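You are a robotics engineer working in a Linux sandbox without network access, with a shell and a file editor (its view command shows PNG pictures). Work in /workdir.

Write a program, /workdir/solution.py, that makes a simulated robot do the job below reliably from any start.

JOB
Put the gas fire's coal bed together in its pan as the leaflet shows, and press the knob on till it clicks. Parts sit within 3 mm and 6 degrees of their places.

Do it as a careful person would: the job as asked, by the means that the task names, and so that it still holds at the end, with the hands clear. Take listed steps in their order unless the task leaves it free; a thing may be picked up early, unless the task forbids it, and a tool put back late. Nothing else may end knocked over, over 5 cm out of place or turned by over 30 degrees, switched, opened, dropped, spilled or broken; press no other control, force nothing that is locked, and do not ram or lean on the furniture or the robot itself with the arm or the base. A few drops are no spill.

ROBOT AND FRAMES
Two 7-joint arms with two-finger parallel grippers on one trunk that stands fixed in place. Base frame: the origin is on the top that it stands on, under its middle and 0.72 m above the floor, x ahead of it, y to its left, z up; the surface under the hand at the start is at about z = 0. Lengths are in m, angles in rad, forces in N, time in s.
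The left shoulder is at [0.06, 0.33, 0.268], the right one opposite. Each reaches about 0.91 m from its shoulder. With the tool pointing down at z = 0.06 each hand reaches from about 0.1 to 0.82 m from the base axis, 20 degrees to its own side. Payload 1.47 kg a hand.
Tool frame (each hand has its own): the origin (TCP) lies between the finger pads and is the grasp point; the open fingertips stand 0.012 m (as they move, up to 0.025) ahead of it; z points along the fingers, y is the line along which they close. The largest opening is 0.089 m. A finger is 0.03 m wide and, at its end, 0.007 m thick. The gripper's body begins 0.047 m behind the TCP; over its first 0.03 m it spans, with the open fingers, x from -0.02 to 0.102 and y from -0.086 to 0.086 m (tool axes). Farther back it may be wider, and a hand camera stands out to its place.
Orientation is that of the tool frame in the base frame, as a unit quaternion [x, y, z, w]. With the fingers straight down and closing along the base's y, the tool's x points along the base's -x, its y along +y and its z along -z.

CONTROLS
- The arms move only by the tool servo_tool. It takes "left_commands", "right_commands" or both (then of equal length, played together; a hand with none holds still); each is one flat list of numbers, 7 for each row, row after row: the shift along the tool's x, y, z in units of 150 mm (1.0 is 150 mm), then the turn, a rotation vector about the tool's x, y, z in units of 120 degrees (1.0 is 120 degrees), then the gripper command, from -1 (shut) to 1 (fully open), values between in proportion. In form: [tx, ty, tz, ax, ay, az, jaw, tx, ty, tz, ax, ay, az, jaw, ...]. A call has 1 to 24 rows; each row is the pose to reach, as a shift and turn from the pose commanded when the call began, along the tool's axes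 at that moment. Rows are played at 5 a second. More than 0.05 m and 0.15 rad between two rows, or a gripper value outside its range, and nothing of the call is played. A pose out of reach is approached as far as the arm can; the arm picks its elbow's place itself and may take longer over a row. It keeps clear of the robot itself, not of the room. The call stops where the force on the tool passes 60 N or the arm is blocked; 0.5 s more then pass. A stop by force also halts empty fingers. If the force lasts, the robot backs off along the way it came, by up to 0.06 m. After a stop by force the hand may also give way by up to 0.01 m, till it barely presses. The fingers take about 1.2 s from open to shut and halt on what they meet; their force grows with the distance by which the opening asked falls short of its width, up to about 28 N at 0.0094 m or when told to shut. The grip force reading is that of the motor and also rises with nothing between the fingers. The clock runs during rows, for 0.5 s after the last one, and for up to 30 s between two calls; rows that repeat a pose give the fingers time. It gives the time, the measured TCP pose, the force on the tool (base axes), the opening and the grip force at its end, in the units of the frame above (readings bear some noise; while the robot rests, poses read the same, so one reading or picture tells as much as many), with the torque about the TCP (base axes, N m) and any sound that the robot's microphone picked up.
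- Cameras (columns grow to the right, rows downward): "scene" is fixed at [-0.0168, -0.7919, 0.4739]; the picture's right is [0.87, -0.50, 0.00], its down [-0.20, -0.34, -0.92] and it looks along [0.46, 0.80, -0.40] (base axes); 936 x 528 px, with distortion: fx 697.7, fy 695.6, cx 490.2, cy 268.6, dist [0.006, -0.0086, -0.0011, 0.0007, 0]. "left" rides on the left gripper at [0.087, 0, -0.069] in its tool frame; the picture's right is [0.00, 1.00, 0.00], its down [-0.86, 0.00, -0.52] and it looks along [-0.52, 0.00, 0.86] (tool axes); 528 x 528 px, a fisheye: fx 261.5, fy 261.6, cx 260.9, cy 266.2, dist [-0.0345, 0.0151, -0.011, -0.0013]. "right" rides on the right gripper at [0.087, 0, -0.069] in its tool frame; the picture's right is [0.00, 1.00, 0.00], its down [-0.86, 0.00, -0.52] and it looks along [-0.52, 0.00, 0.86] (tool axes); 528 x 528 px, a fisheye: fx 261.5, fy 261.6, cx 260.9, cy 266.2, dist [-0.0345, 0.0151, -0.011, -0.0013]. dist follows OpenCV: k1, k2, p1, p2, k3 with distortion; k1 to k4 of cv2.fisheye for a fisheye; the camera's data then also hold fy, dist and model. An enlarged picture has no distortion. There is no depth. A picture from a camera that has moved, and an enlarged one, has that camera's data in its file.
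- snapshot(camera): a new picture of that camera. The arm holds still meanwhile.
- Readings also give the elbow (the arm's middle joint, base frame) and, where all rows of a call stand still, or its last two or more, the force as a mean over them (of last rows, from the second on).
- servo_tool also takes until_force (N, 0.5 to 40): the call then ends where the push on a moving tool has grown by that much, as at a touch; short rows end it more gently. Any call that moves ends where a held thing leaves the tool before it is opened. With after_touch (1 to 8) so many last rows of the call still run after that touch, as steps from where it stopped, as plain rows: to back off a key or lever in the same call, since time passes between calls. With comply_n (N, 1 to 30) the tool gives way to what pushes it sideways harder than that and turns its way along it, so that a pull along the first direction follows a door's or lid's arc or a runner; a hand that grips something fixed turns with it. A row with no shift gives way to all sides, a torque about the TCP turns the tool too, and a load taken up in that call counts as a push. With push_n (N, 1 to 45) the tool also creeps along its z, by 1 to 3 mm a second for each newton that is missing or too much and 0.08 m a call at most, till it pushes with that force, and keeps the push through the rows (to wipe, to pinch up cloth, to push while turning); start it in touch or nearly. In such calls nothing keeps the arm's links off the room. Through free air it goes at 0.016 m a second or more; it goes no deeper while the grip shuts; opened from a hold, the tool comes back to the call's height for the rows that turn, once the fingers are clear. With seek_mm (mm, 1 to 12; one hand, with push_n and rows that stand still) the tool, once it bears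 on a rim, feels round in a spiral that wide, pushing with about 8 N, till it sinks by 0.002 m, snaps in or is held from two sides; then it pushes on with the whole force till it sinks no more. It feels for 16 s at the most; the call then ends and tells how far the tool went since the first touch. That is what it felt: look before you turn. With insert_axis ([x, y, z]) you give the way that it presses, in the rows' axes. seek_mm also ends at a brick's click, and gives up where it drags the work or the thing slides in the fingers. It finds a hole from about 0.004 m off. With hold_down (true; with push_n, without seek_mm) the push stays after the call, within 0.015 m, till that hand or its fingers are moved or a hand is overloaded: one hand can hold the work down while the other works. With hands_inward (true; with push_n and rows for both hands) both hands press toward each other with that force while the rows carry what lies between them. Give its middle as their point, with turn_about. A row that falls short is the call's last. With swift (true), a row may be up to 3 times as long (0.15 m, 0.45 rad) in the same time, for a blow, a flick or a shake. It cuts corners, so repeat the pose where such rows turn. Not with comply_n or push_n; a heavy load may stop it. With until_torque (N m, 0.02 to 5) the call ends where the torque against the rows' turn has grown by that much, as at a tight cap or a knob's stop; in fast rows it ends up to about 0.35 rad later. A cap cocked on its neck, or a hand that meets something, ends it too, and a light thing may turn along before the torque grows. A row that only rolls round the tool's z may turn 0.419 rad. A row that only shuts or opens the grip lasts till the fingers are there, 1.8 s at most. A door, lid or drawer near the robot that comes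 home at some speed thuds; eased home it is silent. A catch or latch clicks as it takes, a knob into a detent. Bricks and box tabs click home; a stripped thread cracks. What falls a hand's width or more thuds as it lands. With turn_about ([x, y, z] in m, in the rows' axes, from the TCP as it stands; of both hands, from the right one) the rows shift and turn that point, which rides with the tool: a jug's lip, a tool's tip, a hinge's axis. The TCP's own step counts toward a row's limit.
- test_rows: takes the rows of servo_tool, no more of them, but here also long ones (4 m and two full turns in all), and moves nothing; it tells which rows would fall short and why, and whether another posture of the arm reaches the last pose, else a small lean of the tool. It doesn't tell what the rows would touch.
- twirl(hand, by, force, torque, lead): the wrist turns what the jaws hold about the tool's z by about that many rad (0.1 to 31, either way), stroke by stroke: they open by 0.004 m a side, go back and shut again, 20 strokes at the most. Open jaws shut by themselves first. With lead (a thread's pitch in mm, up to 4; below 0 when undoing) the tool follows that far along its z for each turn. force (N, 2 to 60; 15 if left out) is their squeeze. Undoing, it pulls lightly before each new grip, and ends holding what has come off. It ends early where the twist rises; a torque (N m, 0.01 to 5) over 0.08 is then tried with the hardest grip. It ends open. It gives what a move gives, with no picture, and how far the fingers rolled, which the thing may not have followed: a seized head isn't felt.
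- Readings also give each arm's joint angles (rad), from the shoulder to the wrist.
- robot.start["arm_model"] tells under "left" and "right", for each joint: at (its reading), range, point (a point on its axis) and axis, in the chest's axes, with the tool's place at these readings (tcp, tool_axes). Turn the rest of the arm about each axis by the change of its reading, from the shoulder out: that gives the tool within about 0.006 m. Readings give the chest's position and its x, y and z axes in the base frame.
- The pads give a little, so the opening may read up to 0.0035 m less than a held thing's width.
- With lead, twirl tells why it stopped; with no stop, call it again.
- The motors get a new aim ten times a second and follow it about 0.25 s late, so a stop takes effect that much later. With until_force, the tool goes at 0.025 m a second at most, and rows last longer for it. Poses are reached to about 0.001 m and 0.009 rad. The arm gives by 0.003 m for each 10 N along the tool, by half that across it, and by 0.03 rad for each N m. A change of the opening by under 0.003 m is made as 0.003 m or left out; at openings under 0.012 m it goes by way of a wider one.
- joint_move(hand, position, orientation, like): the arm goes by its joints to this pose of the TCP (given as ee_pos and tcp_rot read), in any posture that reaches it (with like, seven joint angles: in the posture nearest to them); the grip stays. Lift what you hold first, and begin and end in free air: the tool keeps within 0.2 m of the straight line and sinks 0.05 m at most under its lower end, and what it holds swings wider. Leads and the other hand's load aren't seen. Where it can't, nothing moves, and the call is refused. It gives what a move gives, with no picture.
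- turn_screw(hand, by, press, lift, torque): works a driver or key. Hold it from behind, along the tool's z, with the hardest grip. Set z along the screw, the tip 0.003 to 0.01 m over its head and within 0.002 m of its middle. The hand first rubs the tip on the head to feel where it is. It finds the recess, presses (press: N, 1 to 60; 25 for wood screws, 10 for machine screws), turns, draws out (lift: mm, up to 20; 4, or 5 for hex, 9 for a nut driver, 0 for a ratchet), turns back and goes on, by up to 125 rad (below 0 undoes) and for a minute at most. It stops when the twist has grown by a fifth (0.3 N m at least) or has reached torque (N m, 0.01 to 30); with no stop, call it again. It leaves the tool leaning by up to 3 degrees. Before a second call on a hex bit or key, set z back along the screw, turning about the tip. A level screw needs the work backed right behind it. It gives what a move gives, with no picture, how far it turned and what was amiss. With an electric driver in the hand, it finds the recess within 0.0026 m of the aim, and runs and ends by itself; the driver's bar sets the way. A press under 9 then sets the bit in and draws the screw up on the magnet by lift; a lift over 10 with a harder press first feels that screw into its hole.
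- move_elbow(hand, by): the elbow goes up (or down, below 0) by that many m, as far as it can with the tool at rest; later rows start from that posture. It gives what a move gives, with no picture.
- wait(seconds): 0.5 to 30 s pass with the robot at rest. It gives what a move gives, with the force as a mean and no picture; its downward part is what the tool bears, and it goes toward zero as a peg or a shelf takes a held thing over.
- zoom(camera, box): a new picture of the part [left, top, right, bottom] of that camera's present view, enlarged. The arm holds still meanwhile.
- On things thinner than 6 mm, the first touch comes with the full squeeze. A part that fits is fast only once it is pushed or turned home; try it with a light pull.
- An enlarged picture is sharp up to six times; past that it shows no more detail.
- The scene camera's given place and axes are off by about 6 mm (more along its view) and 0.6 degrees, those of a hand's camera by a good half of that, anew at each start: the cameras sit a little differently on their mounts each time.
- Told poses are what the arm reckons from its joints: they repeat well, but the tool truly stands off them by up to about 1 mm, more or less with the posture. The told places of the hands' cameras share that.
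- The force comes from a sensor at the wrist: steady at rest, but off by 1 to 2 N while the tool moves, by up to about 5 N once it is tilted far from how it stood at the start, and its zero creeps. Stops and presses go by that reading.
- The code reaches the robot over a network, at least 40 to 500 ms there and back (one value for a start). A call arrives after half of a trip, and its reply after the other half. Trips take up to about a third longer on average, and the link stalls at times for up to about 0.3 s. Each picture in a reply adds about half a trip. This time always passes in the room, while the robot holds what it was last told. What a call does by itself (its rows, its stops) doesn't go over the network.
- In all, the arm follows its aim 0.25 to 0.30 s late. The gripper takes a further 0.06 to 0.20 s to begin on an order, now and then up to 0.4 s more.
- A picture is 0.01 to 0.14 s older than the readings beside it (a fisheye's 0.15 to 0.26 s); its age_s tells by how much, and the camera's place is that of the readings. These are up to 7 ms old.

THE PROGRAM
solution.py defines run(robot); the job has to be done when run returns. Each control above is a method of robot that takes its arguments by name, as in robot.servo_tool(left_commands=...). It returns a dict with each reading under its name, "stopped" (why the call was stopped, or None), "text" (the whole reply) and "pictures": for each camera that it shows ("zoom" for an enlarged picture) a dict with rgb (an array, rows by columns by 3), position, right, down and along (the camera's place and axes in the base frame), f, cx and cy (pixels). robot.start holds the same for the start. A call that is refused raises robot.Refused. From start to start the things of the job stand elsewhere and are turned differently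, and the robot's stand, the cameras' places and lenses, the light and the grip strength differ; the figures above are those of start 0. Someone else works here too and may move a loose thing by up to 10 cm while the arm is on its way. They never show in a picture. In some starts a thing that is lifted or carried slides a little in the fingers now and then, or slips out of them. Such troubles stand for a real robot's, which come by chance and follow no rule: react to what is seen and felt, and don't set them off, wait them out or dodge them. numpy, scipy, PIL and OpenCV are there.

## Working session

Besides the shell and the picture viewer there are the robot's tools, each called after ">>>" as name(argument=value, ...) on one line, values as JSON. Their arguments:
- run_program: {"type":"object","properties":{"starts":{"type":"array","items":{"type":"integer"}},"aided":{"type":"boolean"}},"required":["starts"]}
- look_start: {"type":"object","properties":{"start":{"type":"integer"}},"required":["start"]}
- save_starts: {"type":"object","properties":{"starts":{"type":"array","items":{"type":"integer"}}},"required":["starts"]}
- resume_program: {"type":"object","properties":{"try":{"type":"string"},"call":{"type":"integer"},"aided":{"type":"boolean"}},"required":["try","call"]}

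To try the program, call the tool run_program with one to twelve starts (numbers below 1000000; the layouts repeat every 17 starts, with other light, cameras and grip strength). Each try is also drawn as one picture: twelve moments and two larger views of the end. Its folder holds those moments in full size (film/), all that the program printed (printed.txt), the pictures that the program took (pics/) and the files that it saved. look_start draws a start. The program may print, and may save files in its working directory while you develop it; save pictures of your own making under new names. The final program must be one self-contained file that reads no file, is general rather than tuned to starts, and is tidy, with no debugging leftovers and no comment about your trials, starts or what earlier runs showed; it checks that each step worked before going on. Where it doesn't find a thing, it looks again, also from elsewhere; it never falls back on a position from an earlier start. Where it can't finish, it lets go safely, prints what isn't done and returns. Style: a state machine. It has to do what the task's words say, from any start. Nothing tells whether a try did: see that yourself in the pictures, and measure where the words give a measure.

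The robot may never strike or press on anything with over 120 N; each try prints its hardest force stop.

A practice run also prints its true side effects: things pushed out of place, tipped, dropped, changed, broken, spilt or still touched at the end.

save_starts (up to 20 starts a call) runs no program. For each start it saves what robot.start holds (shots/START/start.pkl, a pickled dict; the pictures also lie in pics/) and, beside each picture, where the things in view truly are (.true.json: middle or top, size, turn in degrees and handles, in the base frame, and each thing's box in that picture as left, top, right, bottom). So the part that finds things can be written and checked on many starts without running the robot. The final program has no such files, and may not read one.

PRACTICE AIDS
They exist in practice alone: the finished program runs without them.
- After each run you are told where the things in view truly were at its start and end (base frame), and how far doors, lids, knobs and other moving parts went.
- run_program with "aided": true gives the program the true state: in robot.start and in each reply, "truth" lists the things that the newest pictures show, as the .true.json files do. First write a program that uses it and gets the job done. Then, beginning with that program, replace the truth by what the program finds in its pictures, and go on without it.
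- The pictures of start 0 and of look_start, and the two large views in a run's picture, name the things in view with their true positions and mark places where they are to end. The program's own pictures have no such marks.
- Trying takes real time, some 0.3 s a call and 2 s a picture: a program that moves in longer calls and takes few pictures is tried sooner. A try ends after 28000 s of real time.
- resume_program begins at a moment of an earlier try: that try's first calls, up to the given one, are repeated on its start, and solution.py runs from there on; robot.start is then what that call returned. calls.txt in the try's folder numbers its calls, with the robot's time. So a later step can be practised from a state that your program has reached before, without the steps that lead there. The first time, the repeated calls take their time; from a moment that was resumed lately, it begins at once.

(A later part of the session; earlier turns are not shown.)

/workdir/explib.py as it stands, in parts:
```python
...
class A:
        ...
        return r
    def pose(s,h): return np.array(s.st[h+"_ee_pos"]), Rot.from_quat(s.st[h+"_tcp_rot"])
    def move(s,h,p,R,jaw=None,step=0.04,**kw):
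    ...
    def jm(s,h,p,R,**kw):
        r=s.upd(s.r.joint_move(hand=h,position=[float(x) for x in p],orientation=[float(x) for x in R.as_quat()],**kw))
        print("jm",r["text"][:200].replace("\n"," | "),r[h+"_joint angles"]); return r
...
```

View /workdir/v/a.png

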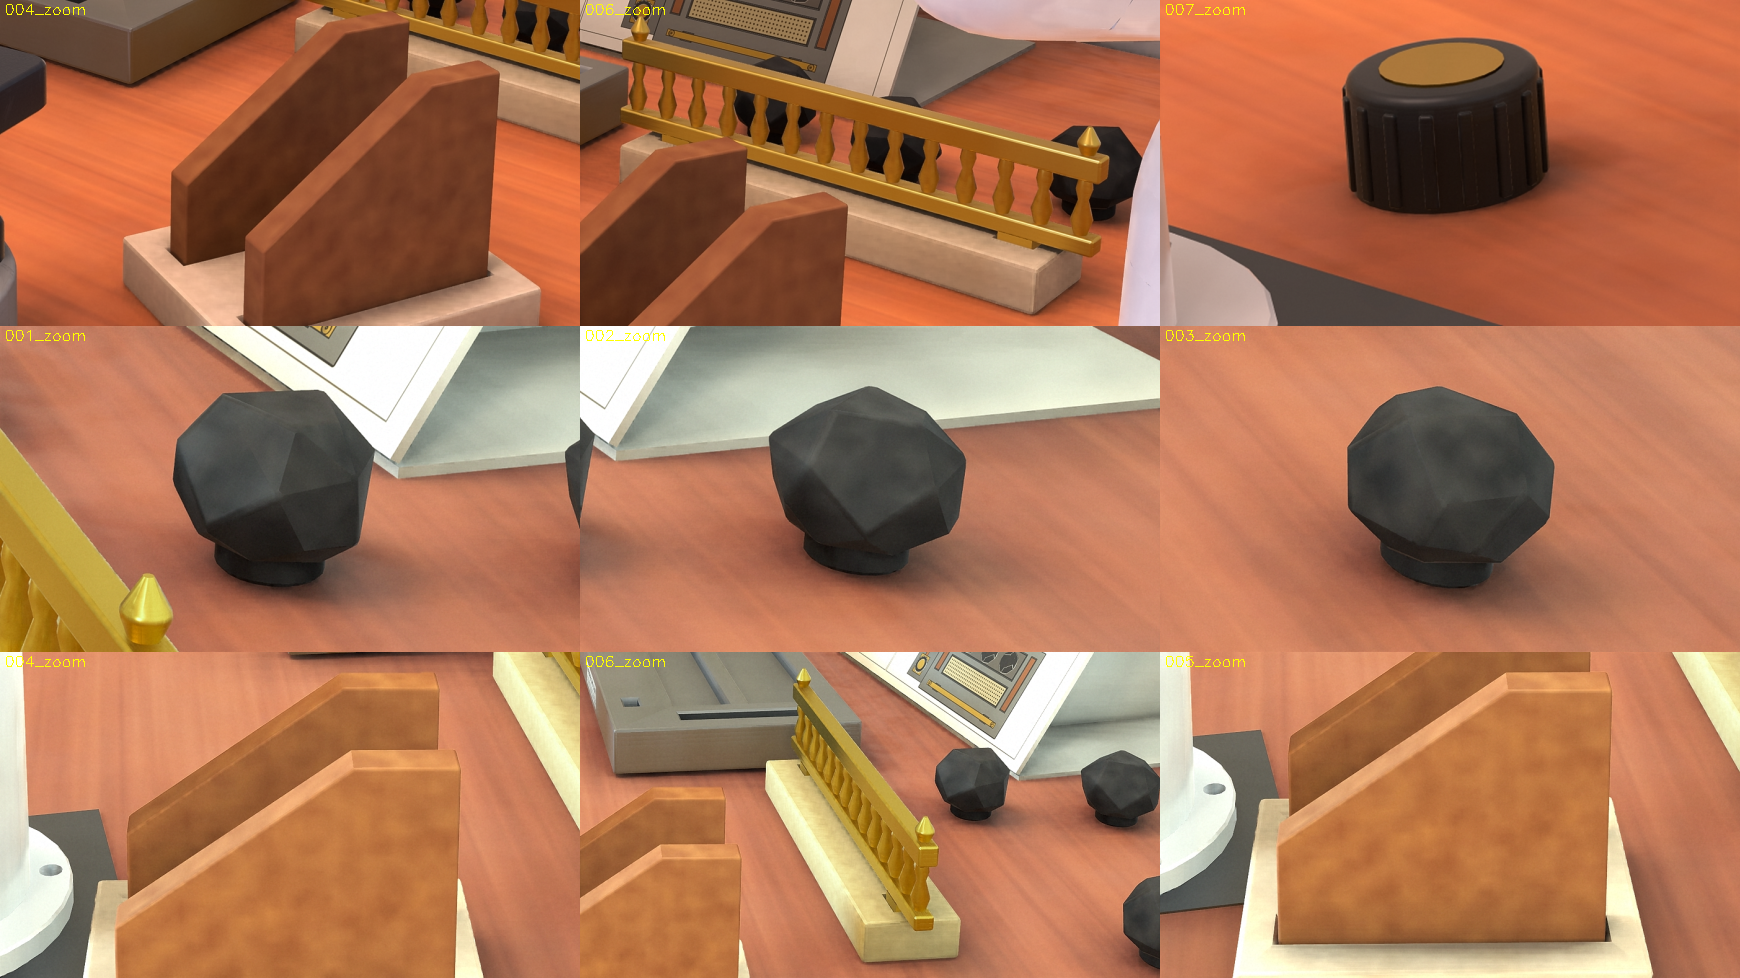

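```bash
mkdir -p /workdir/src; cd /workdir; cat > src/a_geom.py <<'E'
import math

import cv2
import numpy as np
from scipy.spatial import ConvexHull
from scipy.spatial.transform import Rotation

MM = 0.001
UP = np.array([0.0, 0.0, 1.0])


# ---------------------------------------------------------------- poses

def pose(t=(0, 0, 0), rotvec=(0, 0, 0)):
    T = np.eye(4)
    T[:3, :3] = cv2.Rodrigues(np.asarray(rotvec, float))[0]
    T[:3, 3] = t
    return T


def flat(x, y, z, yaw):
    return pose((x, y, z), (0, 0, yaw))


def inv(T):
    out = np.eye(4)
    out[:3, :3] = T[:3, :3].T
    out[:3, 3] = -T[:3, :3].T @ T[:3, 3]
    return out


def apply(T, P):
    return np.asarray(P, float) @ T[:3, :3].T + T[:3, 3]


def rotvec_of(T):
    return Rotation.from_matrix(T[:3, :3]).as_rotvec()


def yaw_of(T):
    return math.atan2(T[1, 0], T[0, 0])


def lean_of(T):
    return math.acos(float(np.clip(T[2, 2], -1, 1)))


def wrap(a, period=2 * math.pi):
    return (a + period / 2) % period - period / 2


def shifted(T, d):
    out = T.copy()
    out[:3, 3] += d
    return out


def unit(v):
    v = np.asarray(v, float)
    return v / (np.linalg.norm(v, axis=-1, keepdims=True) + 1e-12)


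# ---------------------------------------------------------------- shapes

def box(x, y, z):
    """Corners of a box; each argument is a (low, high) pair in mm."""
    return np.array([[a, b, c] for a in x for b in y for c in z], float) * MM


def ring(radius, z, x=0.0, y=0.0, n=24):
    a = np.arange(n) * 2 * math.pi / n
    return np.c_[x + radius * np.cos(a), y + radius * np.sin(a), np.full(n, float(z))] * MM


def rectangle(x, y, z):
    return np.array([[x[0], y[0], z], [x[1], y[0], z], [x[1], y[1], z], [x[0], y[1], z]], float) * MM


class Shape:
    """A rigid thing as convex solids and as points along the edges that a camera can see."""

    def __init__(self, spacing=3.0):
        self.spacing = spacing * MM
        self.solids = []
        self.corners = np.zeros((0, 3))
        self.edges = np.zeros((0, 14))

    def edge(self, a, b, face_a, face_b, outline_only, weight):
        length = np.linalg.norm(b - a)
        n = max(1, round(length / self.spacing))
        t = (np.arange(n)[:, None] + 0.5) / n
        rest = np.r_[(b - a) / length, face_a, face_b, outline_only, weight * min(1.0, length / self.spacing)]
        self.edges = np.vstack([self.edges, np.c_[a + t * (b - a), np.tile(rest, (n, 1))]])

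    def solid(self, points, weight=1.0, crease=0.6):
        """Add a convex solid. Edges flatter than `crease` rad count only where they form the outline."""
        hull = ConvexHull(points)
        self.solids.append((points[hull.vertices], np.unique(hull.equations.round(7), axis=0)))
        self.corners = np.vstack([self.corners, points[hull.vertices]])
        for i, (triangle, others) in enumerate(zip(hull.simplices, hull.neighbors)):
            for k, j in enumerate(others):
                face_a, face_b = hull.equations[i, :3], hull.equations[j, :3]
                if j > i and face_a @ face_b < 0.9999 and weight > 0:
                    a, b = points[np.delete(triangle, k)]
                    self.edge(a, b, face_a, face_b, face_a @ face_b > math.cos(crease), weight)
        return self

    def mark(self, points, weight=1.0, face=UP):
        """Add a closed line that lies on a face, such as the rim of a pocket."""
        for a, b in zip(points, np.roll(points, -1, axis=0)):
            self.edge(a, b, face, face, False, weight)
        return self

    def hides(self, eye, points, grow=0.0):
        """Which points (own frame) are hidden from the eye by the solids, grown by so many m."""
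        hidden = np.zeros(len(points), bool)
        for _, planes in self.solids:
            at_eye = planes[:, :3] @ eye + planes[:, 3] - grow
            at_point = points @ planes[:, :3].T + planes[:, 3] - grow
            with np.errstate(divide="ignore", invalid="ignore"):
                cut = at_eye / (at_eye - at_point)
            enter = np.where((at_eye > 0) & (at_point <= 0), cut, 0.0).max(axis=1)
            leave = np.where((at_eye <= 0) & (at_point > 0), cut, 1.0).min(axis=1)
            hidden |= (enter < leave) & ~((at_eye > 0) & (at_point > 0)).any(axis=1)
        return hidden
E
cat > src/c_view.py <<'E'


# ---------------------------------------------------------------- pictures

CHROMA_GAIN = 2.2


class View:
    """One picture with its camera. `told` is the camera's pose as the robot reports it."""

    def __init__(self, picture, hand=None, tool=None):
        self.hand, self.tool = hand, tool
        self.rgb = picture["rgb"]
        self.height, self.width = self.rgb.shape[:2]
        axes = np.array([picture["right"], picture["down"], picture["along"]], float).T
        self.told = pose(picture["position"], Rotation.from_matrix(axes).as_rotvec())
        self.f = np.array([picture["f"], picture.get("fy", picture["f"])], float)
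        self.centre = np.array([picture["cx"], picture["cy"]], float)
        self.model, self.dist = picture.get("model"), picture.get("dist")
        log = np.log(cv2.GaussianBlur(self.rgb.astype(np.float32), (0, 0), 0.8) + 16.0)
        r, g, b = cv2.split(log)
        chroma = [cv2.GaussianBlur(c, (0, 0), 0.8) * CHROMA_GAIN for c in ((r - b) / 2.45, (2 * g - r - b) / 4.24)]
        self.colour = cv2.merge([(r + g + b) / 3] + chroma)

    def project(self, P):
        """Pixels of points given in the camera's frame."""
        x, y, z = P[..., 0], P[..., 1], P[..., 2]
        k = self.dist
        if self.model == "fisheye":
            r = np.hypot(x, y) + 1e-12
            angle = np.arctan2(r, z)
            s = np.minimum(angle, 1.3) ** 2
            scale = angle * (1 + s * (k[0] + s * (k[1] + s * (k[2] + s * k[3])))) / r
            u, v = x * scale, y * scale
        else:
            z = np.maximum(z, 1e-3)
            u, v = x / z, y / z
            if self.model == "radial":
                s = np.minimum(u * u + v * v, 2.0)
                scale = 1 + s * (k[0] + s * (k[1] + s * k[4]))
                u, v = (u * scale + 2 * k[2] * u * v + k[3] * (s + 2 * u * u),
                        v * scale + k[2] * (s + 2 * v * v) + 2 * k[3] * u * v)
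        return np.stack([u, v], axis=-1) * self.f + self.centre

    def shows(self, uv, margin=3.0):
        ok = ((uv > margin) & (uv < np.array([self.width, self.height]) - 1 - margin)).all(axis=-1)
        if self.model == "fisheye":
            ok &= np.linalg.norm(uv - self.centre, axis=-1) < 266 - margin
        return ok

    def sample(self, uv, image=None):
        uv = uv.astype(np.float32)
        image = self.colour if image is None else image
        return cv2.remap(image, uv[..., 0], uv[..., 1], cv2.INTER_LINEAR, borderMode=cv2.BORDER_REPLICATE)


def visible_edges(view, shape, relative, screens=()):
    """Edge rows of a shape that the view shows, and whether each is part of the outline.

    `relative` takes the shape's frame to the camera's; screens are (shape, relative) of things in the way."""
    eye = inv(relative)[:3, 3]
    e = shape.edges
    sight = unit(eye - e[:, :3])
    a, b = (e[:, 6:9] * sight).sum(1), (e[:, 9:12] * sight).sum(1)
    outline = (a > 0) != (b > 0)
    keep = outline | ((a > 0.04) & (b > 0.04) & (e[:, 12] == 0))
    keep &= np.abs((e[:, 3:6] * sight).sum(1)) < 0.985
    seen = apply(relative, e[:, :3])
    keep &= (seen[:, 2] > 0.01) & view.shows(view.project(seen))
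    index = np.flatnonzero(keep)
    index = index[~shape.hides(eye, e[index, :3] + 0.7 * MM * sight[index], -0.05 * MM)]
    for other, other_relative in screens:
        back = inv(other_relative)
        towards = apply(back @ relative, e[index, :3] + 2.5 * MM * sight[index])
        index = index[~other.hides(back[:3, 3], towards, 0.8 * MM)]
    return e[index], outline[index]


def edge_pixels(view, edges, relative):
    """Pixel, unit normal in the picture and pixels per metre of each edge point."""
    seen = apply(relative, edges[:, :3])
    uv = view.project(seen)
    along = unit(view.project(seen + 0.2 * MM * edges[:, 3:6] @ relative[:3, :3].T) - uv)
    depth = np.linalg.norm(seen, axis=1) if view.model == "fisheye" else seen[:, 2]
    return uv, np.c_[-along[:, 1], along[:, 0]], view.f[0] / depth


def edge_peaks(view, uv, normal, reach, count=3):
    """The strongest colour steps across each edge point: offsets in pixels and strengths."""
    half = int(np.clip(math.ceil(reach), 3, 60)) + 1
    steps = np.arange(-half, half + 1.0)
    along = np.c_[normal[:, 1], -normal[:, 0]]
    line = uv[:, None] + steps[None, :, None] * normal[:, None]
    profile = sum(view.sample(line + s * along[:, None]) for s in (-3.0, -1.5, 0.0, 1.5, 3.0)) / 5
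    strength = np.linalg.norm(profile[:, 2:] - profile[:, :-2], axis=2) / 2
    left, mid, right = strength[:, :-2], strength[:, 1:-1], strength[:, 2:]
    peak = np.where((mid > left) & (mid >= right), mid, 0.0)
    offset = steps[2:-2] + 0.5 * (left - right) / np.minimum(left - 2 * mid + right, -1e-6)
    best = np.argsort(-peak, axis=1)[:, :count]
    return np.take_along_axis(offset, best, 1), np.take_along_axis(peak, best, 1)


class Sighting:
    """A shape in one view. `relative(x)` gives its pose in the camera's frame for the unknowns x."""

    def __init__(self, view, shape, relative, screens=(), weight=1.0):
        self.view, self.shape, self.relative, self.screens, self.weight = view, shape, relative, screens, weight

    def measure(self, x, reach):
        relative = self.relative(x)
        self.edges, self.outline = visible_edges(self.view, self.shape, relative, self.screens)
        if len(self.edges):
            self.uv, self.normal, self.scale = edge_pixels(self.view, self.edges, relative)
            self.offsets, self.strength = edge_peaks(self.view, self.uv, self.normal, reach * self.scale.max() + 2)

    def moved(self, x):
        """How far each edge point has gone across its edge since it was measured, in pixels."""
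        uv = self.view.project(apply(self.relative(x), self.edges[:, :3]))
        return ((uv - self.uv) * self.normal).sum(1)

    def match(self, x, slack):
        """Gap (m) to the best colour step for each edge point, and the trust in it."""
        gaps = (self.offsets - self.moved(x)[:, None]) / self.scale[:, None]
        slack = np.hypot(slack, 0.6 / self.scale)[:, None]
        clear = self.strength ** 2 / (self.strength ** 2 + 0.018 ** 2)
        trust = clear * np.exp(-0.5 * (gaps / slack) ** 2)
        best = np.argmax(trust * np.sqrt(self.strength), axis=1)[:, None]
        return np.take_along_axis(gaps, best, 1)[:, 0], np.take_along_axis(trust, best, 1)[:, 0]


class Fit:
    """Least squares over edge matches, from coarse to fine. The unknowns start at 0 with the given spreads."""

    def __init__(self, sightings, spread, reaches=(6, 3, 1.5), start=None):
        spread = np.asarray(spread, float)
        self.x = np.zeros(len(spread)) if start is None else np.array(start, float)
        self.spread = spread
        for reach in np.array(reaches) * MM:
            for s in sightings:
                s.measure(self.x, reach)
            seen = [s for s in sightings if len(s.edges)]
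            slopes = [self.slope(s) for s in seen]
            for slack in (0.6 * reach, 0.45 * reach, 0.3 * reach, 0.3 * reach):
                self.step(seen, slopes, slack)
        total = sum((s.edges[:, 13]).sum() for s in seen)
        self.count = sum(len(s.edges) for s in seen)
        self.score = sum(s.match(self.x, 0.6 * MM)[1] @ s.edges[:, 13] for s in seen) / max(total, 1e-9)

    def slope(self, s):
        base = s.moved(self.x)
        return np.stack([s.moved(self.x + 1e-5 * d) - base for d in np.eye(len(self.x))], 1) / 1e-5 / s.scale[:, None]

    def step(self, seen, slopes, slack):
        H, g = np.diag(self.spread ** -2.0), -self.x / self.spread ** 2
        for s, J in zip(seen, slopes):
            gap, trust = s.match(self.x, slack)
            w = s.weight * trust * s.edges[:, 13] / ((0.8 * MM) ** 2 + (1.5 / s.scale) ** 2)
            H = H + J.T @ (J * w[:, None])
            g = g + J.T @ (w * gap)
        self.x = self.x + np.linalg.solve(H, g)
        self.spread_left = np.sqrt(np.diag(np.linalg.inv(H)))
E
cat > dev.py <<'E'
import pickle,glob,sys
for f in sorted(glob.glob('/workdir/src/[a-d]_*.py')): exec(compile(open(f).read(),f,'exec'))
np.set_printoptions(precision=3,suppress=True,linewidth=170)
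def tool_of(st,h): return pose(st[h+'_ee_pos'],Rotation.from_quat(st[h+'_tcp_rot']).as_rotvec())
def overlay(s,x,sc=1.0,reach=0.002):
    s.measure(x,reach)
    im=cv2.resize(s.view.rgb[...,::-1],None,fx=sc,fy=sc,interpolation=cv2.INTER_CUBIC)
    return draw(im,s,x,sc)
def draw(im,s,x,sc=1.0):
    if len(s.edges):
        gap,tr=s.match(x,0.6*MM)
        for u,t in zip(s.uv,tr):
            cv2.circle(im,(int((u[0]+.5)*sc*16-8),int((u[1]+.5)*sc*16-8)),14,(0,255,0) if t>0.4 else (255,0,255),-1,cv2.LINE_AA,4)
    return im
def sheet(ims,n,out='v/a.png'):
    H=max(i.shape[0] for i in ims); W=max(i.shape[1] for i in ims)
    ims=[cv2.copyMakeBorder(i,0,H-i.shape[0],0,W-i.shape[1],0) for i in ims]
    while len(ims)%n: ims.append(np.zeros_like(ims[0]))
    cv2.imwrite(out,np.vstack([np.hstack(ims[i:i+n]) for i in range(0,len(ims),n)]))
def rectify(view,rel,xs,ys,res,plane=lambda X,Y:np.stack([X,Y,0*X],-1),grid=10):
    X,Y=np.meshgrid(np.arange(xs[0],xs[1],res),np.arange(ys[1],ys[0],-res))
    uv=view.project(apply(rel,plane(X,Y)*MM))
    im=view.sample(uv,view.rgb)[...,::-1].copy()
    for x in np.arange(math.ceil(xs[0]/grid)*grid,xs[1],grid):
        c=int(round((x-xs[0])/res)); cv2.putText(im,f'{x:g}',(c-8,10),0,0.35,(0,255,255))
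        for y in np.arange(math.ceil(ys[0]/grid)*grid,ys[1],grid):
            cv2.drawMarker(im,(c,int(round((ys[1]-y)/res))),(0,255,255),0,5)
    for y in np.arange(math.ceil(ys[0]/grid)*grid,ys[1],grid): cv2.putText(im,f'{y:g}',(0,int((ys[1]-y)/res)+4),0,0.35,(0,255,255))
    return im
E
cat > cal1.py <<'E'
exec(open('dev.py').read())
L=pickle.load(open('runs/005_start7/log.pkl','rb'))
V=[View(l['pic'],l['hand'],tool_of(l['st'],l['hand'])) for l in L]
pan=Shape().solid(box((-145,145),(-85,85),(0,30)))
plq=Shape().solid(box((-100,100),(-19,19),(0,26)))
sup=Shape().solid(box((-100,100),(-25,25),(0,50)))
T0=[flat(0.355,0.042,0,np.radians(-96))@pose((0.03,0,0)),flat(0.344,0.278,0,np.radians(-6)),flat(0.371,0.398,0,np.radians(-4))]
def cam(v,x): return v.told@pose(x[0:3],x[3:6])
def obj(k,x): return shifted(T0[k]@flat(x[7+3*k],x[8+3*k],0,x[9+3*k]),[0,0,x[6]])
S=[]
for i,l in enumerate(L):
    k={'burner pan':0,'burner plaque':1,'coal support':2}.get(l['name'])
    if k is not None: S.append(Sighting(V[i],[pan,plq,sup][k],lambda x,v=V[i],k=k:inv(cam(v,x))@obj(k,x)))
f=Fit(S,[.003]*3+[.005]*3+[.005]+[.003,.003,.02]*3,(8,8,5,3,1.5,1.5))
print(f.x*1000,f.score,f.count,f.spread_left*1000)
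for k in range(3): print(obj(k,f.x)[:3,3],np.degrees(yaw_of(obj(k,f.x))))
print(inv(V[0].tool)@V[0].told, inv(V[5].tool)@V[5].told)
sheet([overlay(S[i],f.x) for i in (0,1,2,4,8,12,16,18,22)],3)
pickle.dump((f.x,[obj(k,f.x) for k in range(3)]),open('cal1.pkl','wb'))
E
time python3 cal1.py
```

```text
[-2.745  1.96   0.109 13.175  0.567  3.586  1.097 -0.186  0.445 -3.93  -1.473  0.484  0.854 -1.583  0.493 -5.653] 0.7411383837318738 4815 [0.268 1.309 2.188 0.457 1.526 3.378 2.556 0.043 0.113 3.701 0.098 0.045 3.776 0.099 0.057 3.772]
[0.352 0.012 0.001] -96.22518318100941
[0.343 0.279 0.001] -5.95108157568419
[0.369 0.399 0.001] -4.323880474594397
[[-0.    -0.856 -0.517  0.085]
 [ 1.     0.    -0.001  0.001]
 [ 0.001 -0.517  0.856 -0.069]
 [ 0.     0.     0.     1.   ]] [[-0.002 -0.857 -0.516  0.085]
 [ 1.    -0.002 -0.001  0.001]
 [-0.    -0.516  0.857 -0.069]
 [ 0.     0.     0.     1.   ]]
real	0m1.344s
user	0m1.097s
sys	0m0.368s
```

View /workdir/v/a.png

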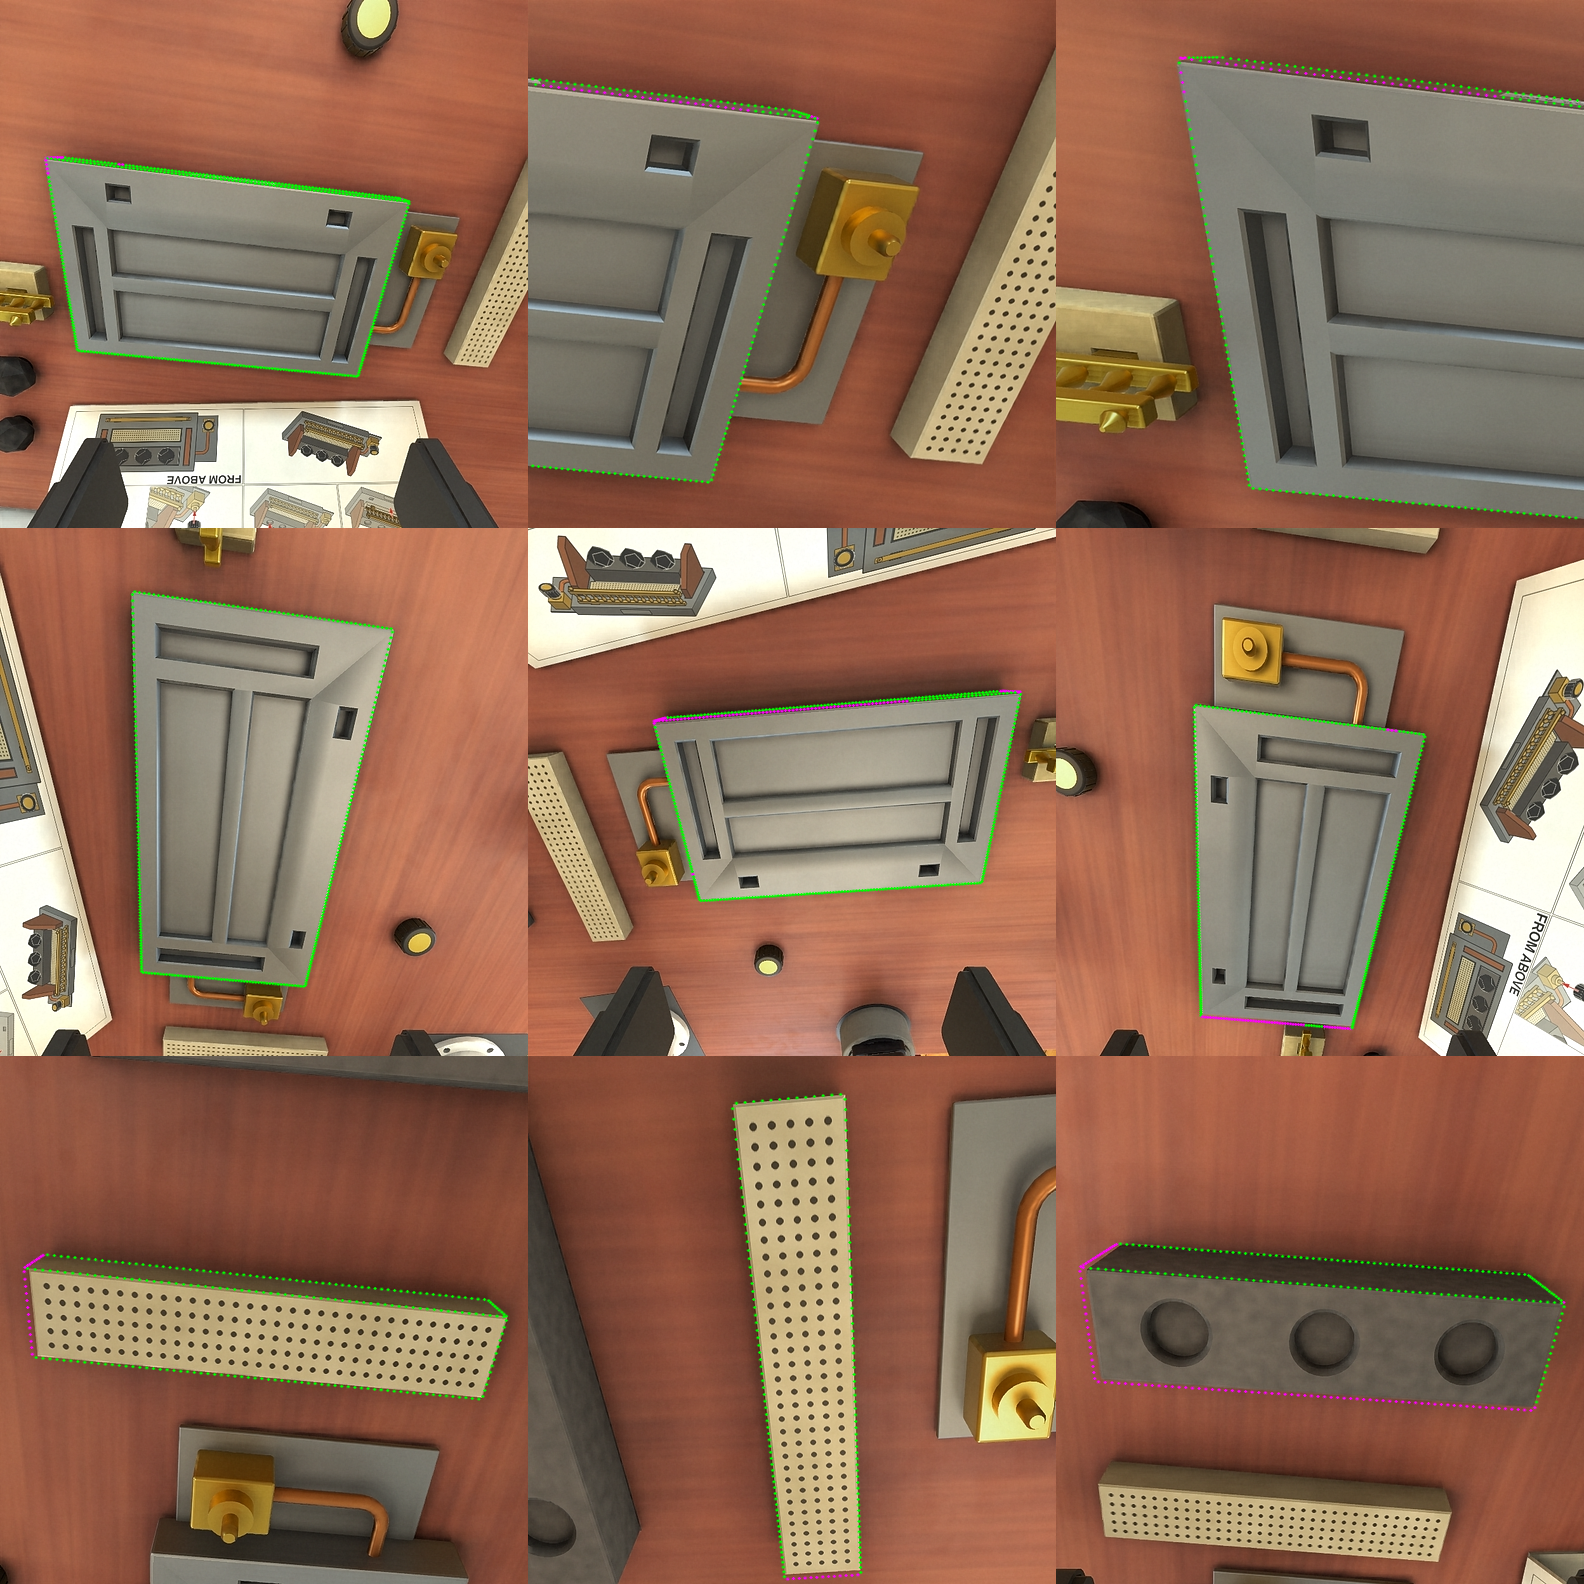

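```bash
cd /workdir; cat > cal2.py <<'E'
exec(open('dev.py').read())
L=pickle.load(open('runs/005_start7/log.pkl','rb'))
V=[View(l['pic'],l['hand'],tool_of(l['st'],l['hand'])) for l in L]
x1,O=pickle.load(open('cal1.pkl','rb'))
pan=Shape().solid(box((-144.8,144.8),(-84.8,84.8),(0,29.8)))
rel={}
for g in (0,5,10,15):
    S=[Sighting(V[i],pan,lambda x,v=V[i]:inv(v.told@pose(x1[:3],x1[3:6])@pose(x[:3],x[3:]))@O[0]) for i in range(g+1,g+4)]
    f=Fit(S,[.001]*3+[.003]*3,(3,1.5,1.5)); print(f.x*1000,f.score)
    for i in range(g,g+5): rel[i]=inv(V[i].told@pose(x1[:3],x1[3:6])@pose(f.x[:3],f.x[3:]))@O[0]
pickle.dump(rel,open('rel.pkl','wb'))
top=lambda X,Y:np.stack([X,Y,0*X+30],-1)
sheet([rectify(V[i],rel[i],xs,(-90,90),0.18,top) for i,xs in ((3,(60,150)),(8,(60,150)),(17,(-150,-60)))],3)
E
time python3 cal2.py
```

```text
[ 0.426 -2.884  0.589 -6.456 -1.253  0.729] 0.8833492446506339
[ 0.261 -2.758  0.415 -6.31  -0.506 -0.45 ] 0.9142664102565231
[-0.427 -2.689 -0.318 -6.22   0.278 -0.136] 0.8163885278165494
[ 0.837 -2.387 -0.739 -9.624 -2.927  0.773] 0.9235947230272485
real	0m1.014s
user	0m0.869s
sys	0m0.351s
```

View /workdir/v/a.png

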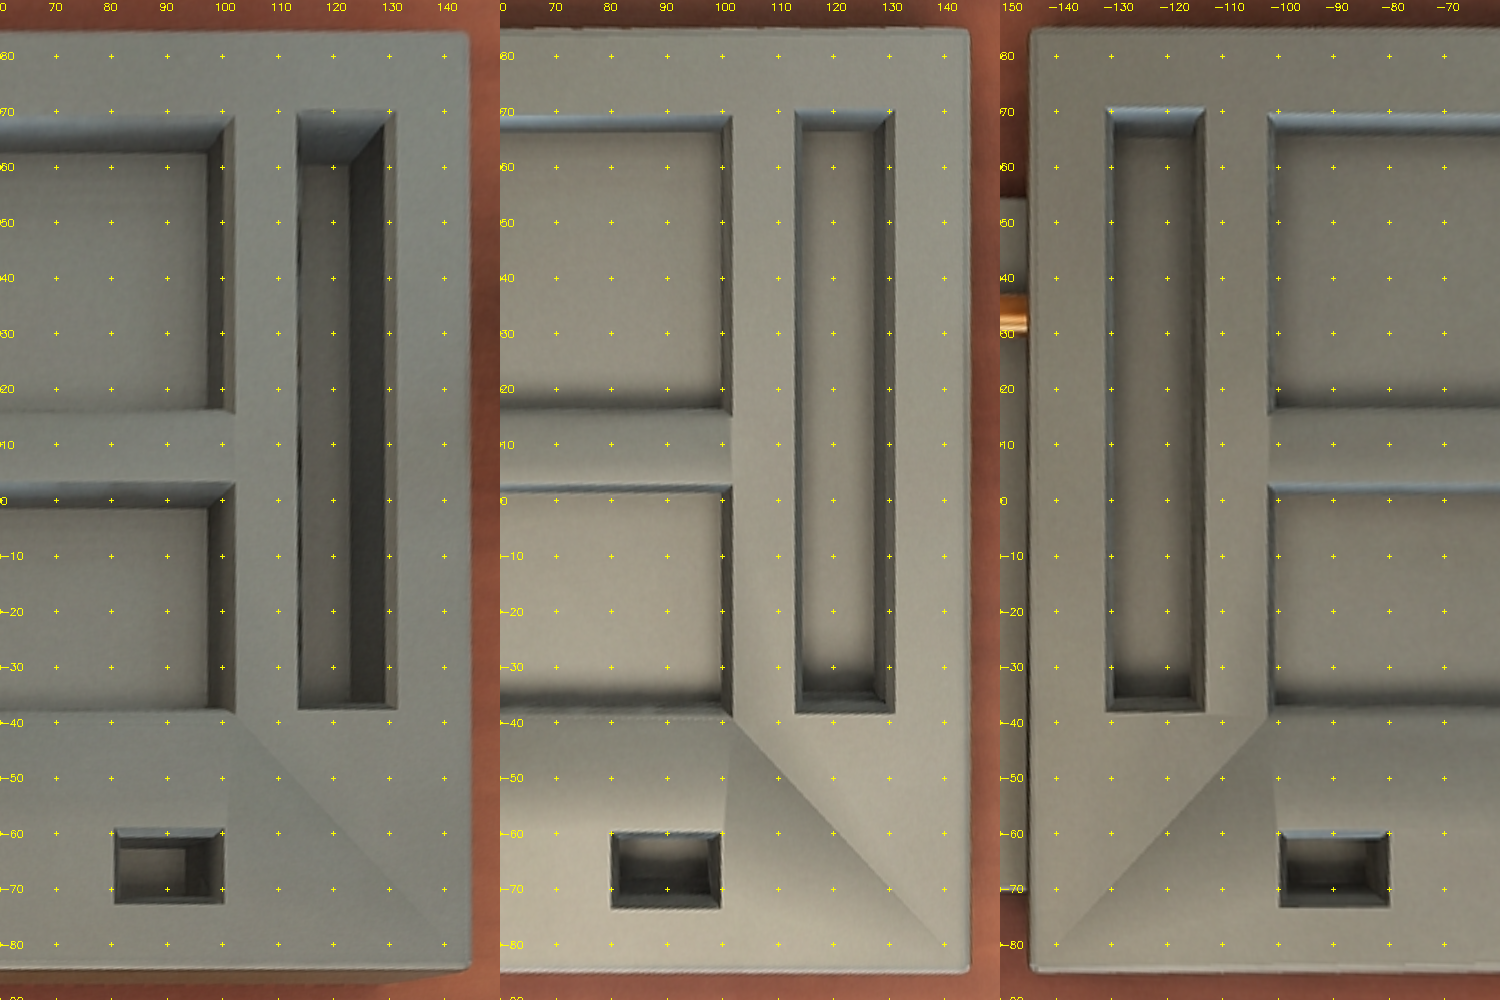

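```bash
cd /workdir; cat > cal3.py <<'E'
exec(open('dev.py').read())
L=pickle.load(open('runs/005_start7/log.pkl','rb'))
V=[View(l['pic'],l['hand'],tool_of(l['st'],l['hand'])) for l in L]
x1,O=pickle.load(open('cal1.pkl','rb'))
m0=pose(x1[:3],x1[3:6])@pose([0.0003,-0.0027,0],[-0.0065,0,0])
def feat(name,shape,c,half,idx,rel):
    c=np.array(c)*MM; half=np.array(half)*MM
    def D(x):
        return pose(c+x[:3])@np.diag([1+x[3]/half[0],1+x[4]/half[1],1+x[5]/half[2],1])@pose(-c)
    S=[Sighting(V[i],shape,lambda x,i=i:rel[i]@D(x)) for i in idx]
    f=Fit(S,[.003]*6,(3,2,1.5,1.5)); print(name,'centre',(c+f.x[:3])*1000,'half',(half+f.x[3:])*1000,round(f.score,2),f.spread_left*1000)
    return S,f
pan=Shape().solid(box((-144.7,144.7),(-84.7,84.7),(0,29.7)))
R=[((-102,102),(15.5,69.5)),((-102,102),(-38.5,3.5)),((113,131),(-38,70)),((-131,-113),(-38,70)),((80,100),(-73.5,-59.5)),((-100,-80),(-73.5,-59.5))]
for r in R: pan.mark(rectangle(*r,30),0.5)
plq=Shape().solid(box((-99.7,99.7),(-18.7,18.7),(0,25.7)))
sup=Shape().solid(box((-99.6,99.6),(-24.6,24.6),(0,49.6)))
groups=[(0,range(1,4)),(0,range(6,9)),(0,range(11,14)),(0,range(16,19)),(1,(21,22)),(1,(24,25)),(1,(27,28)),(2,(30,31)),(2,(33,34)),(2,(36,37))]
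def cam(v,x,g): return shifted(v.told@m0@pose(x[0:3],x[3:6]),x[16+4*g:19+4*g])@pose((0,0,0),np.array([0,-.517,.856])*x[19+4*g])
def obj(k,x): return shifted(O[k]@flat(x[7+3*k],x[8+3*k],0,x[9+3*k]),[0,0,x[6]])
S=[Sighting(V[i],[pan,plq,sup][k],lambda x,v=V[i],k=k,g=g:inv(cam(v,x,g))@obj(k,x)) for g,(k,I) in enumerate(groups) for i in I]
f=Fit(S,[.003]*3+[.005]*3+[.005]+[.003,.003,.02]*3+[.0006,.0006,.0006,.002]*10,(3,2,1.5,1.5))
M=m0@pose(f.x[:3],f.x[3:6]); print('mount',M[:3,3]*1000,rotvec_of(M)*1000,f.score); print(f.x[16:].reshape(-1,4)*1000)
for k in range(3): print(obj(k,f.x)[:3,3]*1000,np.degrees(yaw_of(obj(k,f.x))))
rel={i:inv(cam(V[i],f.x,g))@obj(k,f.x) for g,(k,I) in enumerate(groups) for i in list(I)+([I[-1]+1] if k==0 else [])}
pickle.dump((rel,M),open('rel.pkl','wb'))
I=[i for k,J in groups if k==0 for i in J]
feat('body',Shape().solid(box((-145,145),(-85,85),(0,30))),(0,0,15),(145,85,15),I,rel)
for r in R: feat('rim',Shape().mark(rectangle(*r,30)),(np.mean(r[0]),np.mean(r[1]),30),(np.ptp(r[0])/2,np.ptp(r[1])/2,10),I,rel)
feat('plq',Shape().solid(box((-100,100),(-19,19),(0,26))),(0,0,13),(100,19,13),[21,22,24,25,27,28],rel)
feat('sup',Shape().solid(box((-100,100),(-25,25),(0,50))),(0,0,25),(100,25,25),[30,31,33,34,36,37],rel)
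for x in (-62,0,62): feat('hole',Shape().mark(ring(14,50,x)),(x,0,50),(14,14,10),[30,31,33,34,36,37],rel)
pl=lambda z:(lambda X,Y:np.stack([X,Y,0*X+z],-1))
sheet([rectify(V[19],rel[19],(-215,-140),(-85,-10),0.15,pl(z)) for z in (3,34)]+[rectify(V[4],rel[4],(-215,-140),(-85,-10),0.15,pl(34))]+[rectify(V[31],rel[31],(30,105),(-38,37),0.15,pl(50)),rectify(V[22],rel[22],(30,105),(-38,37),0.15,pl(26)),rectify(V[17],rel[17],(-260,-110),(-85,65),0.3,pl(3))],3)
E
time python3 cal3.py
```

```text
mount [-2.439 -2.841 -1.285] [-3.05  -0.059  3.161] 0.848318948555302
[[-0.57   0.278 -2.159 -0.081]
 [-0.05  -0.473 -1.965 -0.613]
 [ 0.784  0.077 -1.792 -0.18 ]
 [-0.164  0.102 -0.952  0.91 ]
 [-0.182 -0.727  1.006  0.407]
 [ 0.095  0.23  -0.274 -0.045]
 [ 0.05   0.504  0.987  0.126]
 [ 0.23  -0.495  2.152  1.051]
 [ 0.215  0.167  1.015 -0.923]
 [-0.499  0.332  1.977 -0.662]]
[352.321  12.707   1.351] -96.17251752153237
[343.508 278.467   1.351] -5.96006892630229
[370.777 398.491   1.351] -4.255338441184315
body centre [ 0.02  -0.012 12.567] half [144.535  84.668  17.302] 0.94 [0.042 0.028 0.445 0.055 0.037 0.473]
rim centre [ 0.927 42.476 30.358] half [101.075  26.626  10.   ] 0.73 [0.082 0.05  0.177 0.096 0.047 3.   ]
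rim centre [ -0.008 -17.38   29.56 ] half [102.167  20.196  10.   ] 0.76 [0.086 0.05  0.187 0.096 0.048 3.   ]
rim centre [122.1    15.859  30.305] half [ 8.953 53.785 10.   ] 0.79 [0.086 0.139 0.203 0.05  0.141 3.   ]
rim centre [-121.384   16.24    29.485] half [ 7.984 54.241 10.   ] 0.87 [0.084 0.144 0.22  0.057 0.147 3.   ]
rim centre [ 90.208 -66.66   29.683] half [ 9.706  6.235 10.   ] 0.9 [0.173 0.143 0.384 0.135 0.127 3.   ]
rim centre [-90.149 -66.822  29.679] half [ 9.634  6.104 10.   ] 0.93 [0.16  0.136 0.392 0.147 0.121 3.   ]
plq centre [ 0.162  0.003 13.623] half [99.49  18.939 11.677] 0.98 [0.098 0.036 0.173 0.105 0.042 0.18 ]
sup centre [ 0.132 -0.001 24.34 ] half [99.387 24.508 25.246] 0.95 [0.085 0.036 0.194 0.093 0.042 0.202]
hole centre [-63.982  -0.112  46.717] half [13.35  13.472 10.   ] 0.88 [0.268 0.201 0.552 0.244 0.252 3.   ]
hole centre [-0.852 -0.957 48.243] half [14.636 14.261 10.   ] 0.72 [0.234 0.224 0.66  0.256 0.269 3.   ]
hole centre [62.581 -0.164 50.206] half [13.947 14.966 10.   ] 0.77 [0.126 0.136 0.393 0.151 0.171 3.   ]
real	0m1.882s
user	0m2.194s
sys	0m0.351s
```

View /workdir/v/a.png

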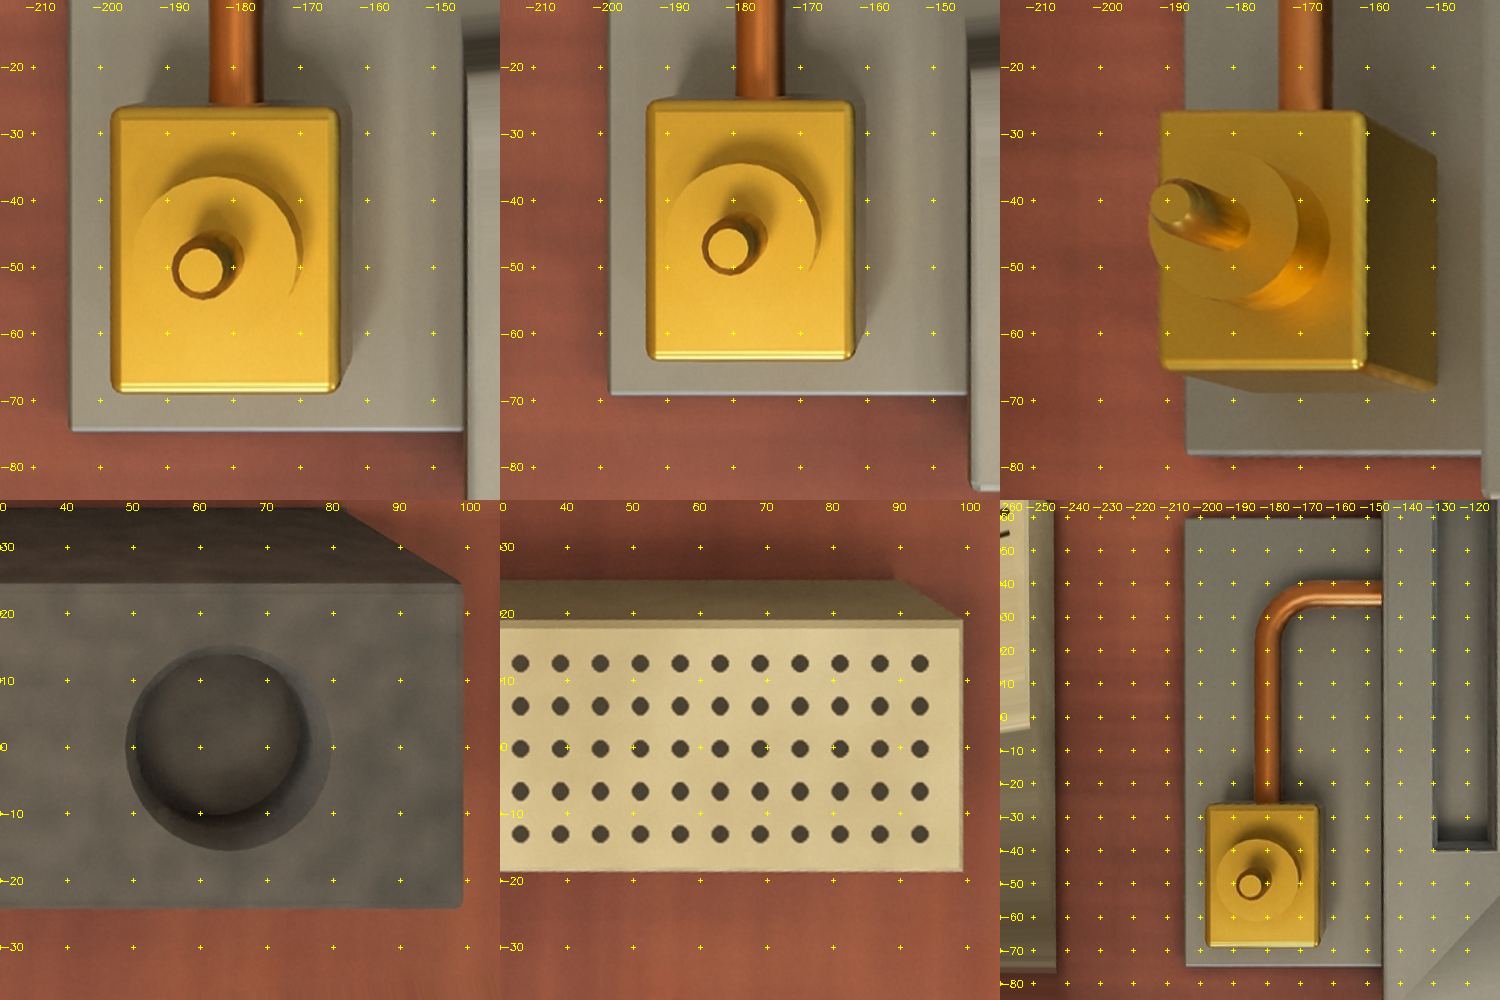

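```bash
cd /workdir; python3 - <<'E'
s=open('cal3.py').read()
s=s.replace("(0,29.7)","(0,H-.3)").replace("rectangle(*r,30)","rectangle(*r,H)").replace("def feat","H=float(sys.argv[1])\ndef feat").replace("(-85,85),(0,30))),(0,0,15),(145,85,15)","(-85,85),(0,H))),(0,0,H/2),(145,85,H/2)").replace("np.mean(r[1]),30)","np.mean(r[1]),H)")
s=s.replace("(3,2,1.5,1.5))\nM","(5,3,2,1.5,1.5))\nM")
s=s[:s.index("for x in (-62")]+'''
for x in (-64,0,64): feat('hole',Shape().mark(ring(15.3,50,x)),(x,0,50),(15.3,15.3,10),[30,31,33,34,36,37],rel)
J=[4,9,14,19,2,7,12,17]
feat('tray',Shape().mark(rectangle((-205,-140),(-75,60),4)),(-175,-7.5,4),(30,67.5,10),J,rel)
S,f=feat('valve',Shape().solid(box((-194,-162),(-66,-26),(4,32))),(-178,-46,18),(16,20,14),J,rel)
feat('boss',Shape().mark(ring(11,42,-178,-46)),(-178,-46,42),(11,11,10),J,rel)
feat('spindle',Shape().mark(ring(3,58,-178,-46,12)),(-178,-46,58),(3,3,10),J,rel)
sheet([overlay(s,f.x,0.7) for s in S[:4]],4)
'''
open('cal3.py','w').write(s)
E
python3 cal3.py 32 | head -16;python3 cal3.py 34
```

```text
mount [-2.443 -2.857 -1.595] [-3.503 -0.05   3.167] 0.8554792435409222
[[-0.576  0.282 -1.217 -0.118]
 [-0.049 -0.447 -1.067 -0.604]
 [ 0.784  0.077 -0.877 -0.175]
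 [-0.159  0.071 -0.1    0.911]
 [-0.175 -0.686  0.29   0.367]
 [ 0.072  0.228 -0.394 -0.045]
 [ 0.063  0.466  0.275  0.168]
 [ 0.22  -0.49   1.33   0.891]
 [ 0.219  0.165  0.595 -0.602]
 [-0.494  0.33   1.172 -0.803]]
[352.324  12.717   0.617] -96.17215491361627
[343.588 278.463   0.617] -5.961595708538106
[370.82  398.492   0.617] -4.244249917449457
body centre [ 0.025 -0.013 14.405] half [144.546  84.68   17.393] 0.94 [0.041 0.028 0.442 0.055 0.037 0.47 ]
rim centre [ 0.935 42.484 32.254] half [101.094  26.631  10.   ] 0.73 [0.082 0.05  0.177 0.096 0.047 3.   ]
mount [-2.418 -2.802 -1.845] [-3.639 -0.111  3.128] 0.8598026256383802
[[-0.579  0.288 -0.184 -0.138]
 [-0.051 -0.407 -0.072 -0.604]
 [ 0.791  0.079  0.162 -0.164]
 [-0.16   0.023  0.875  0.905]
 [-0.182 -0.654 -0.399  0.335]
 [ 0.083  0.23  -0.903 -0.031]
 [ 0.058  0.431 -0.4    0.195]
 [ 0.22  -0.488  0.558  0.899]
 [ 0.224  0.169 -0.039 -0.666]
 [-0.499  0.323  0.418 -0.74 ]]
[352.323  12.721  -0.076] -96.17129666267832
[343.628 278.459  -0.076] -5.959361681237491
[370.856 398.491  -0.076] -4.245816678853049
body centre [ 0.034 -0.011 16.173] half [144.564  84.698  17.53 ] 0.94 [0.041 0.028 0.442 0.055 0.036 0.469]
rim centre [ 0.934 42.496 34.132] half [101.122  26.64   10.   ] 0.73 [0.082 0.05  0.176 0.095 0.047 3.   ]
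rim centre [  0.002 -17.352  33.457] half [102.178  20.224  10.   ] 0.76 [0.087 0.05  0.185 0.096 0.048 3.   ]
rim centre [122.114  15.881  34.22 ] half [ 8.951 53.811 10.   ] 0.79 [0.086 0.14  0.202 0.051 0.142 3.   ]
rim centre [-121.379   16.227   33.406] half [ 7.984 54.234 10.   ] 0.88 [0.084 0.143 0.219 0.057 0.146 3.   ]
rim centre [ 90.244 -66.675  33.522] half [ 9.708  6.242 10.   ] 0.9 [0.174 0.144 0.385 0.135 0.128 3.   ]
rim centre [-90.166 -66.853  33.489] half [ 9.64   6.105 10.   ] 0.92 [0.161 0.136 0.396 0.149 0.121 3.   ]
plq centre [-0.009  0.005 13.752] half [99.71  18.996 11.671] 0.98 [0.095 0.036 0.172 0.103 0.042 0.18 ]
sup centre [ 0.031  0.004 24.489] half [99.536 24.559 25.207] 0.96 [0.083 0.036 0.194 0.091 0.042 0.201]
hole centre [-64.509  -0.145  50.352] half [14.962 15.271 10.   ] 0.83 [0.298 0.208 0.554 0.264 0.257 3.   ]
hole centre [-0.92  -0.087 50.209] half [14.403 15.345 10.   ] 0.8 [0.221 0.212 0.585 0.247 0.26  3.   ]
hole centre [64.06   0.05  50.417] half [15.537 15.513 10.   ] 0.85 [0.122 0.12  0.339 0.144 0.149 3.   ]
tray centre [-174.215   -7.51     5.863] half [30.661 67.583 10.   ] 0.61 [0.113 0.08  0.223 0.066 0.086 3.   ]
valve centre [-178.145  -45.066   20.532] half [15.735 19.595 12.57 ] 0.82 [0.083 0.055 0.194 0.062 0.054 0.151]
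boss centre [-178.211  -45.093   44.225] half [11.084 11.056 10.   ] 0.75 [0.177 0.127 0.329 0.134 0.158 3.   ]
spindle centre [-178.155  -45.106   58.418] half [ 2.84   2.836 10.   ] 0.93 [0.286 0.204 0.521 0.241 0.249 3.   ]
```

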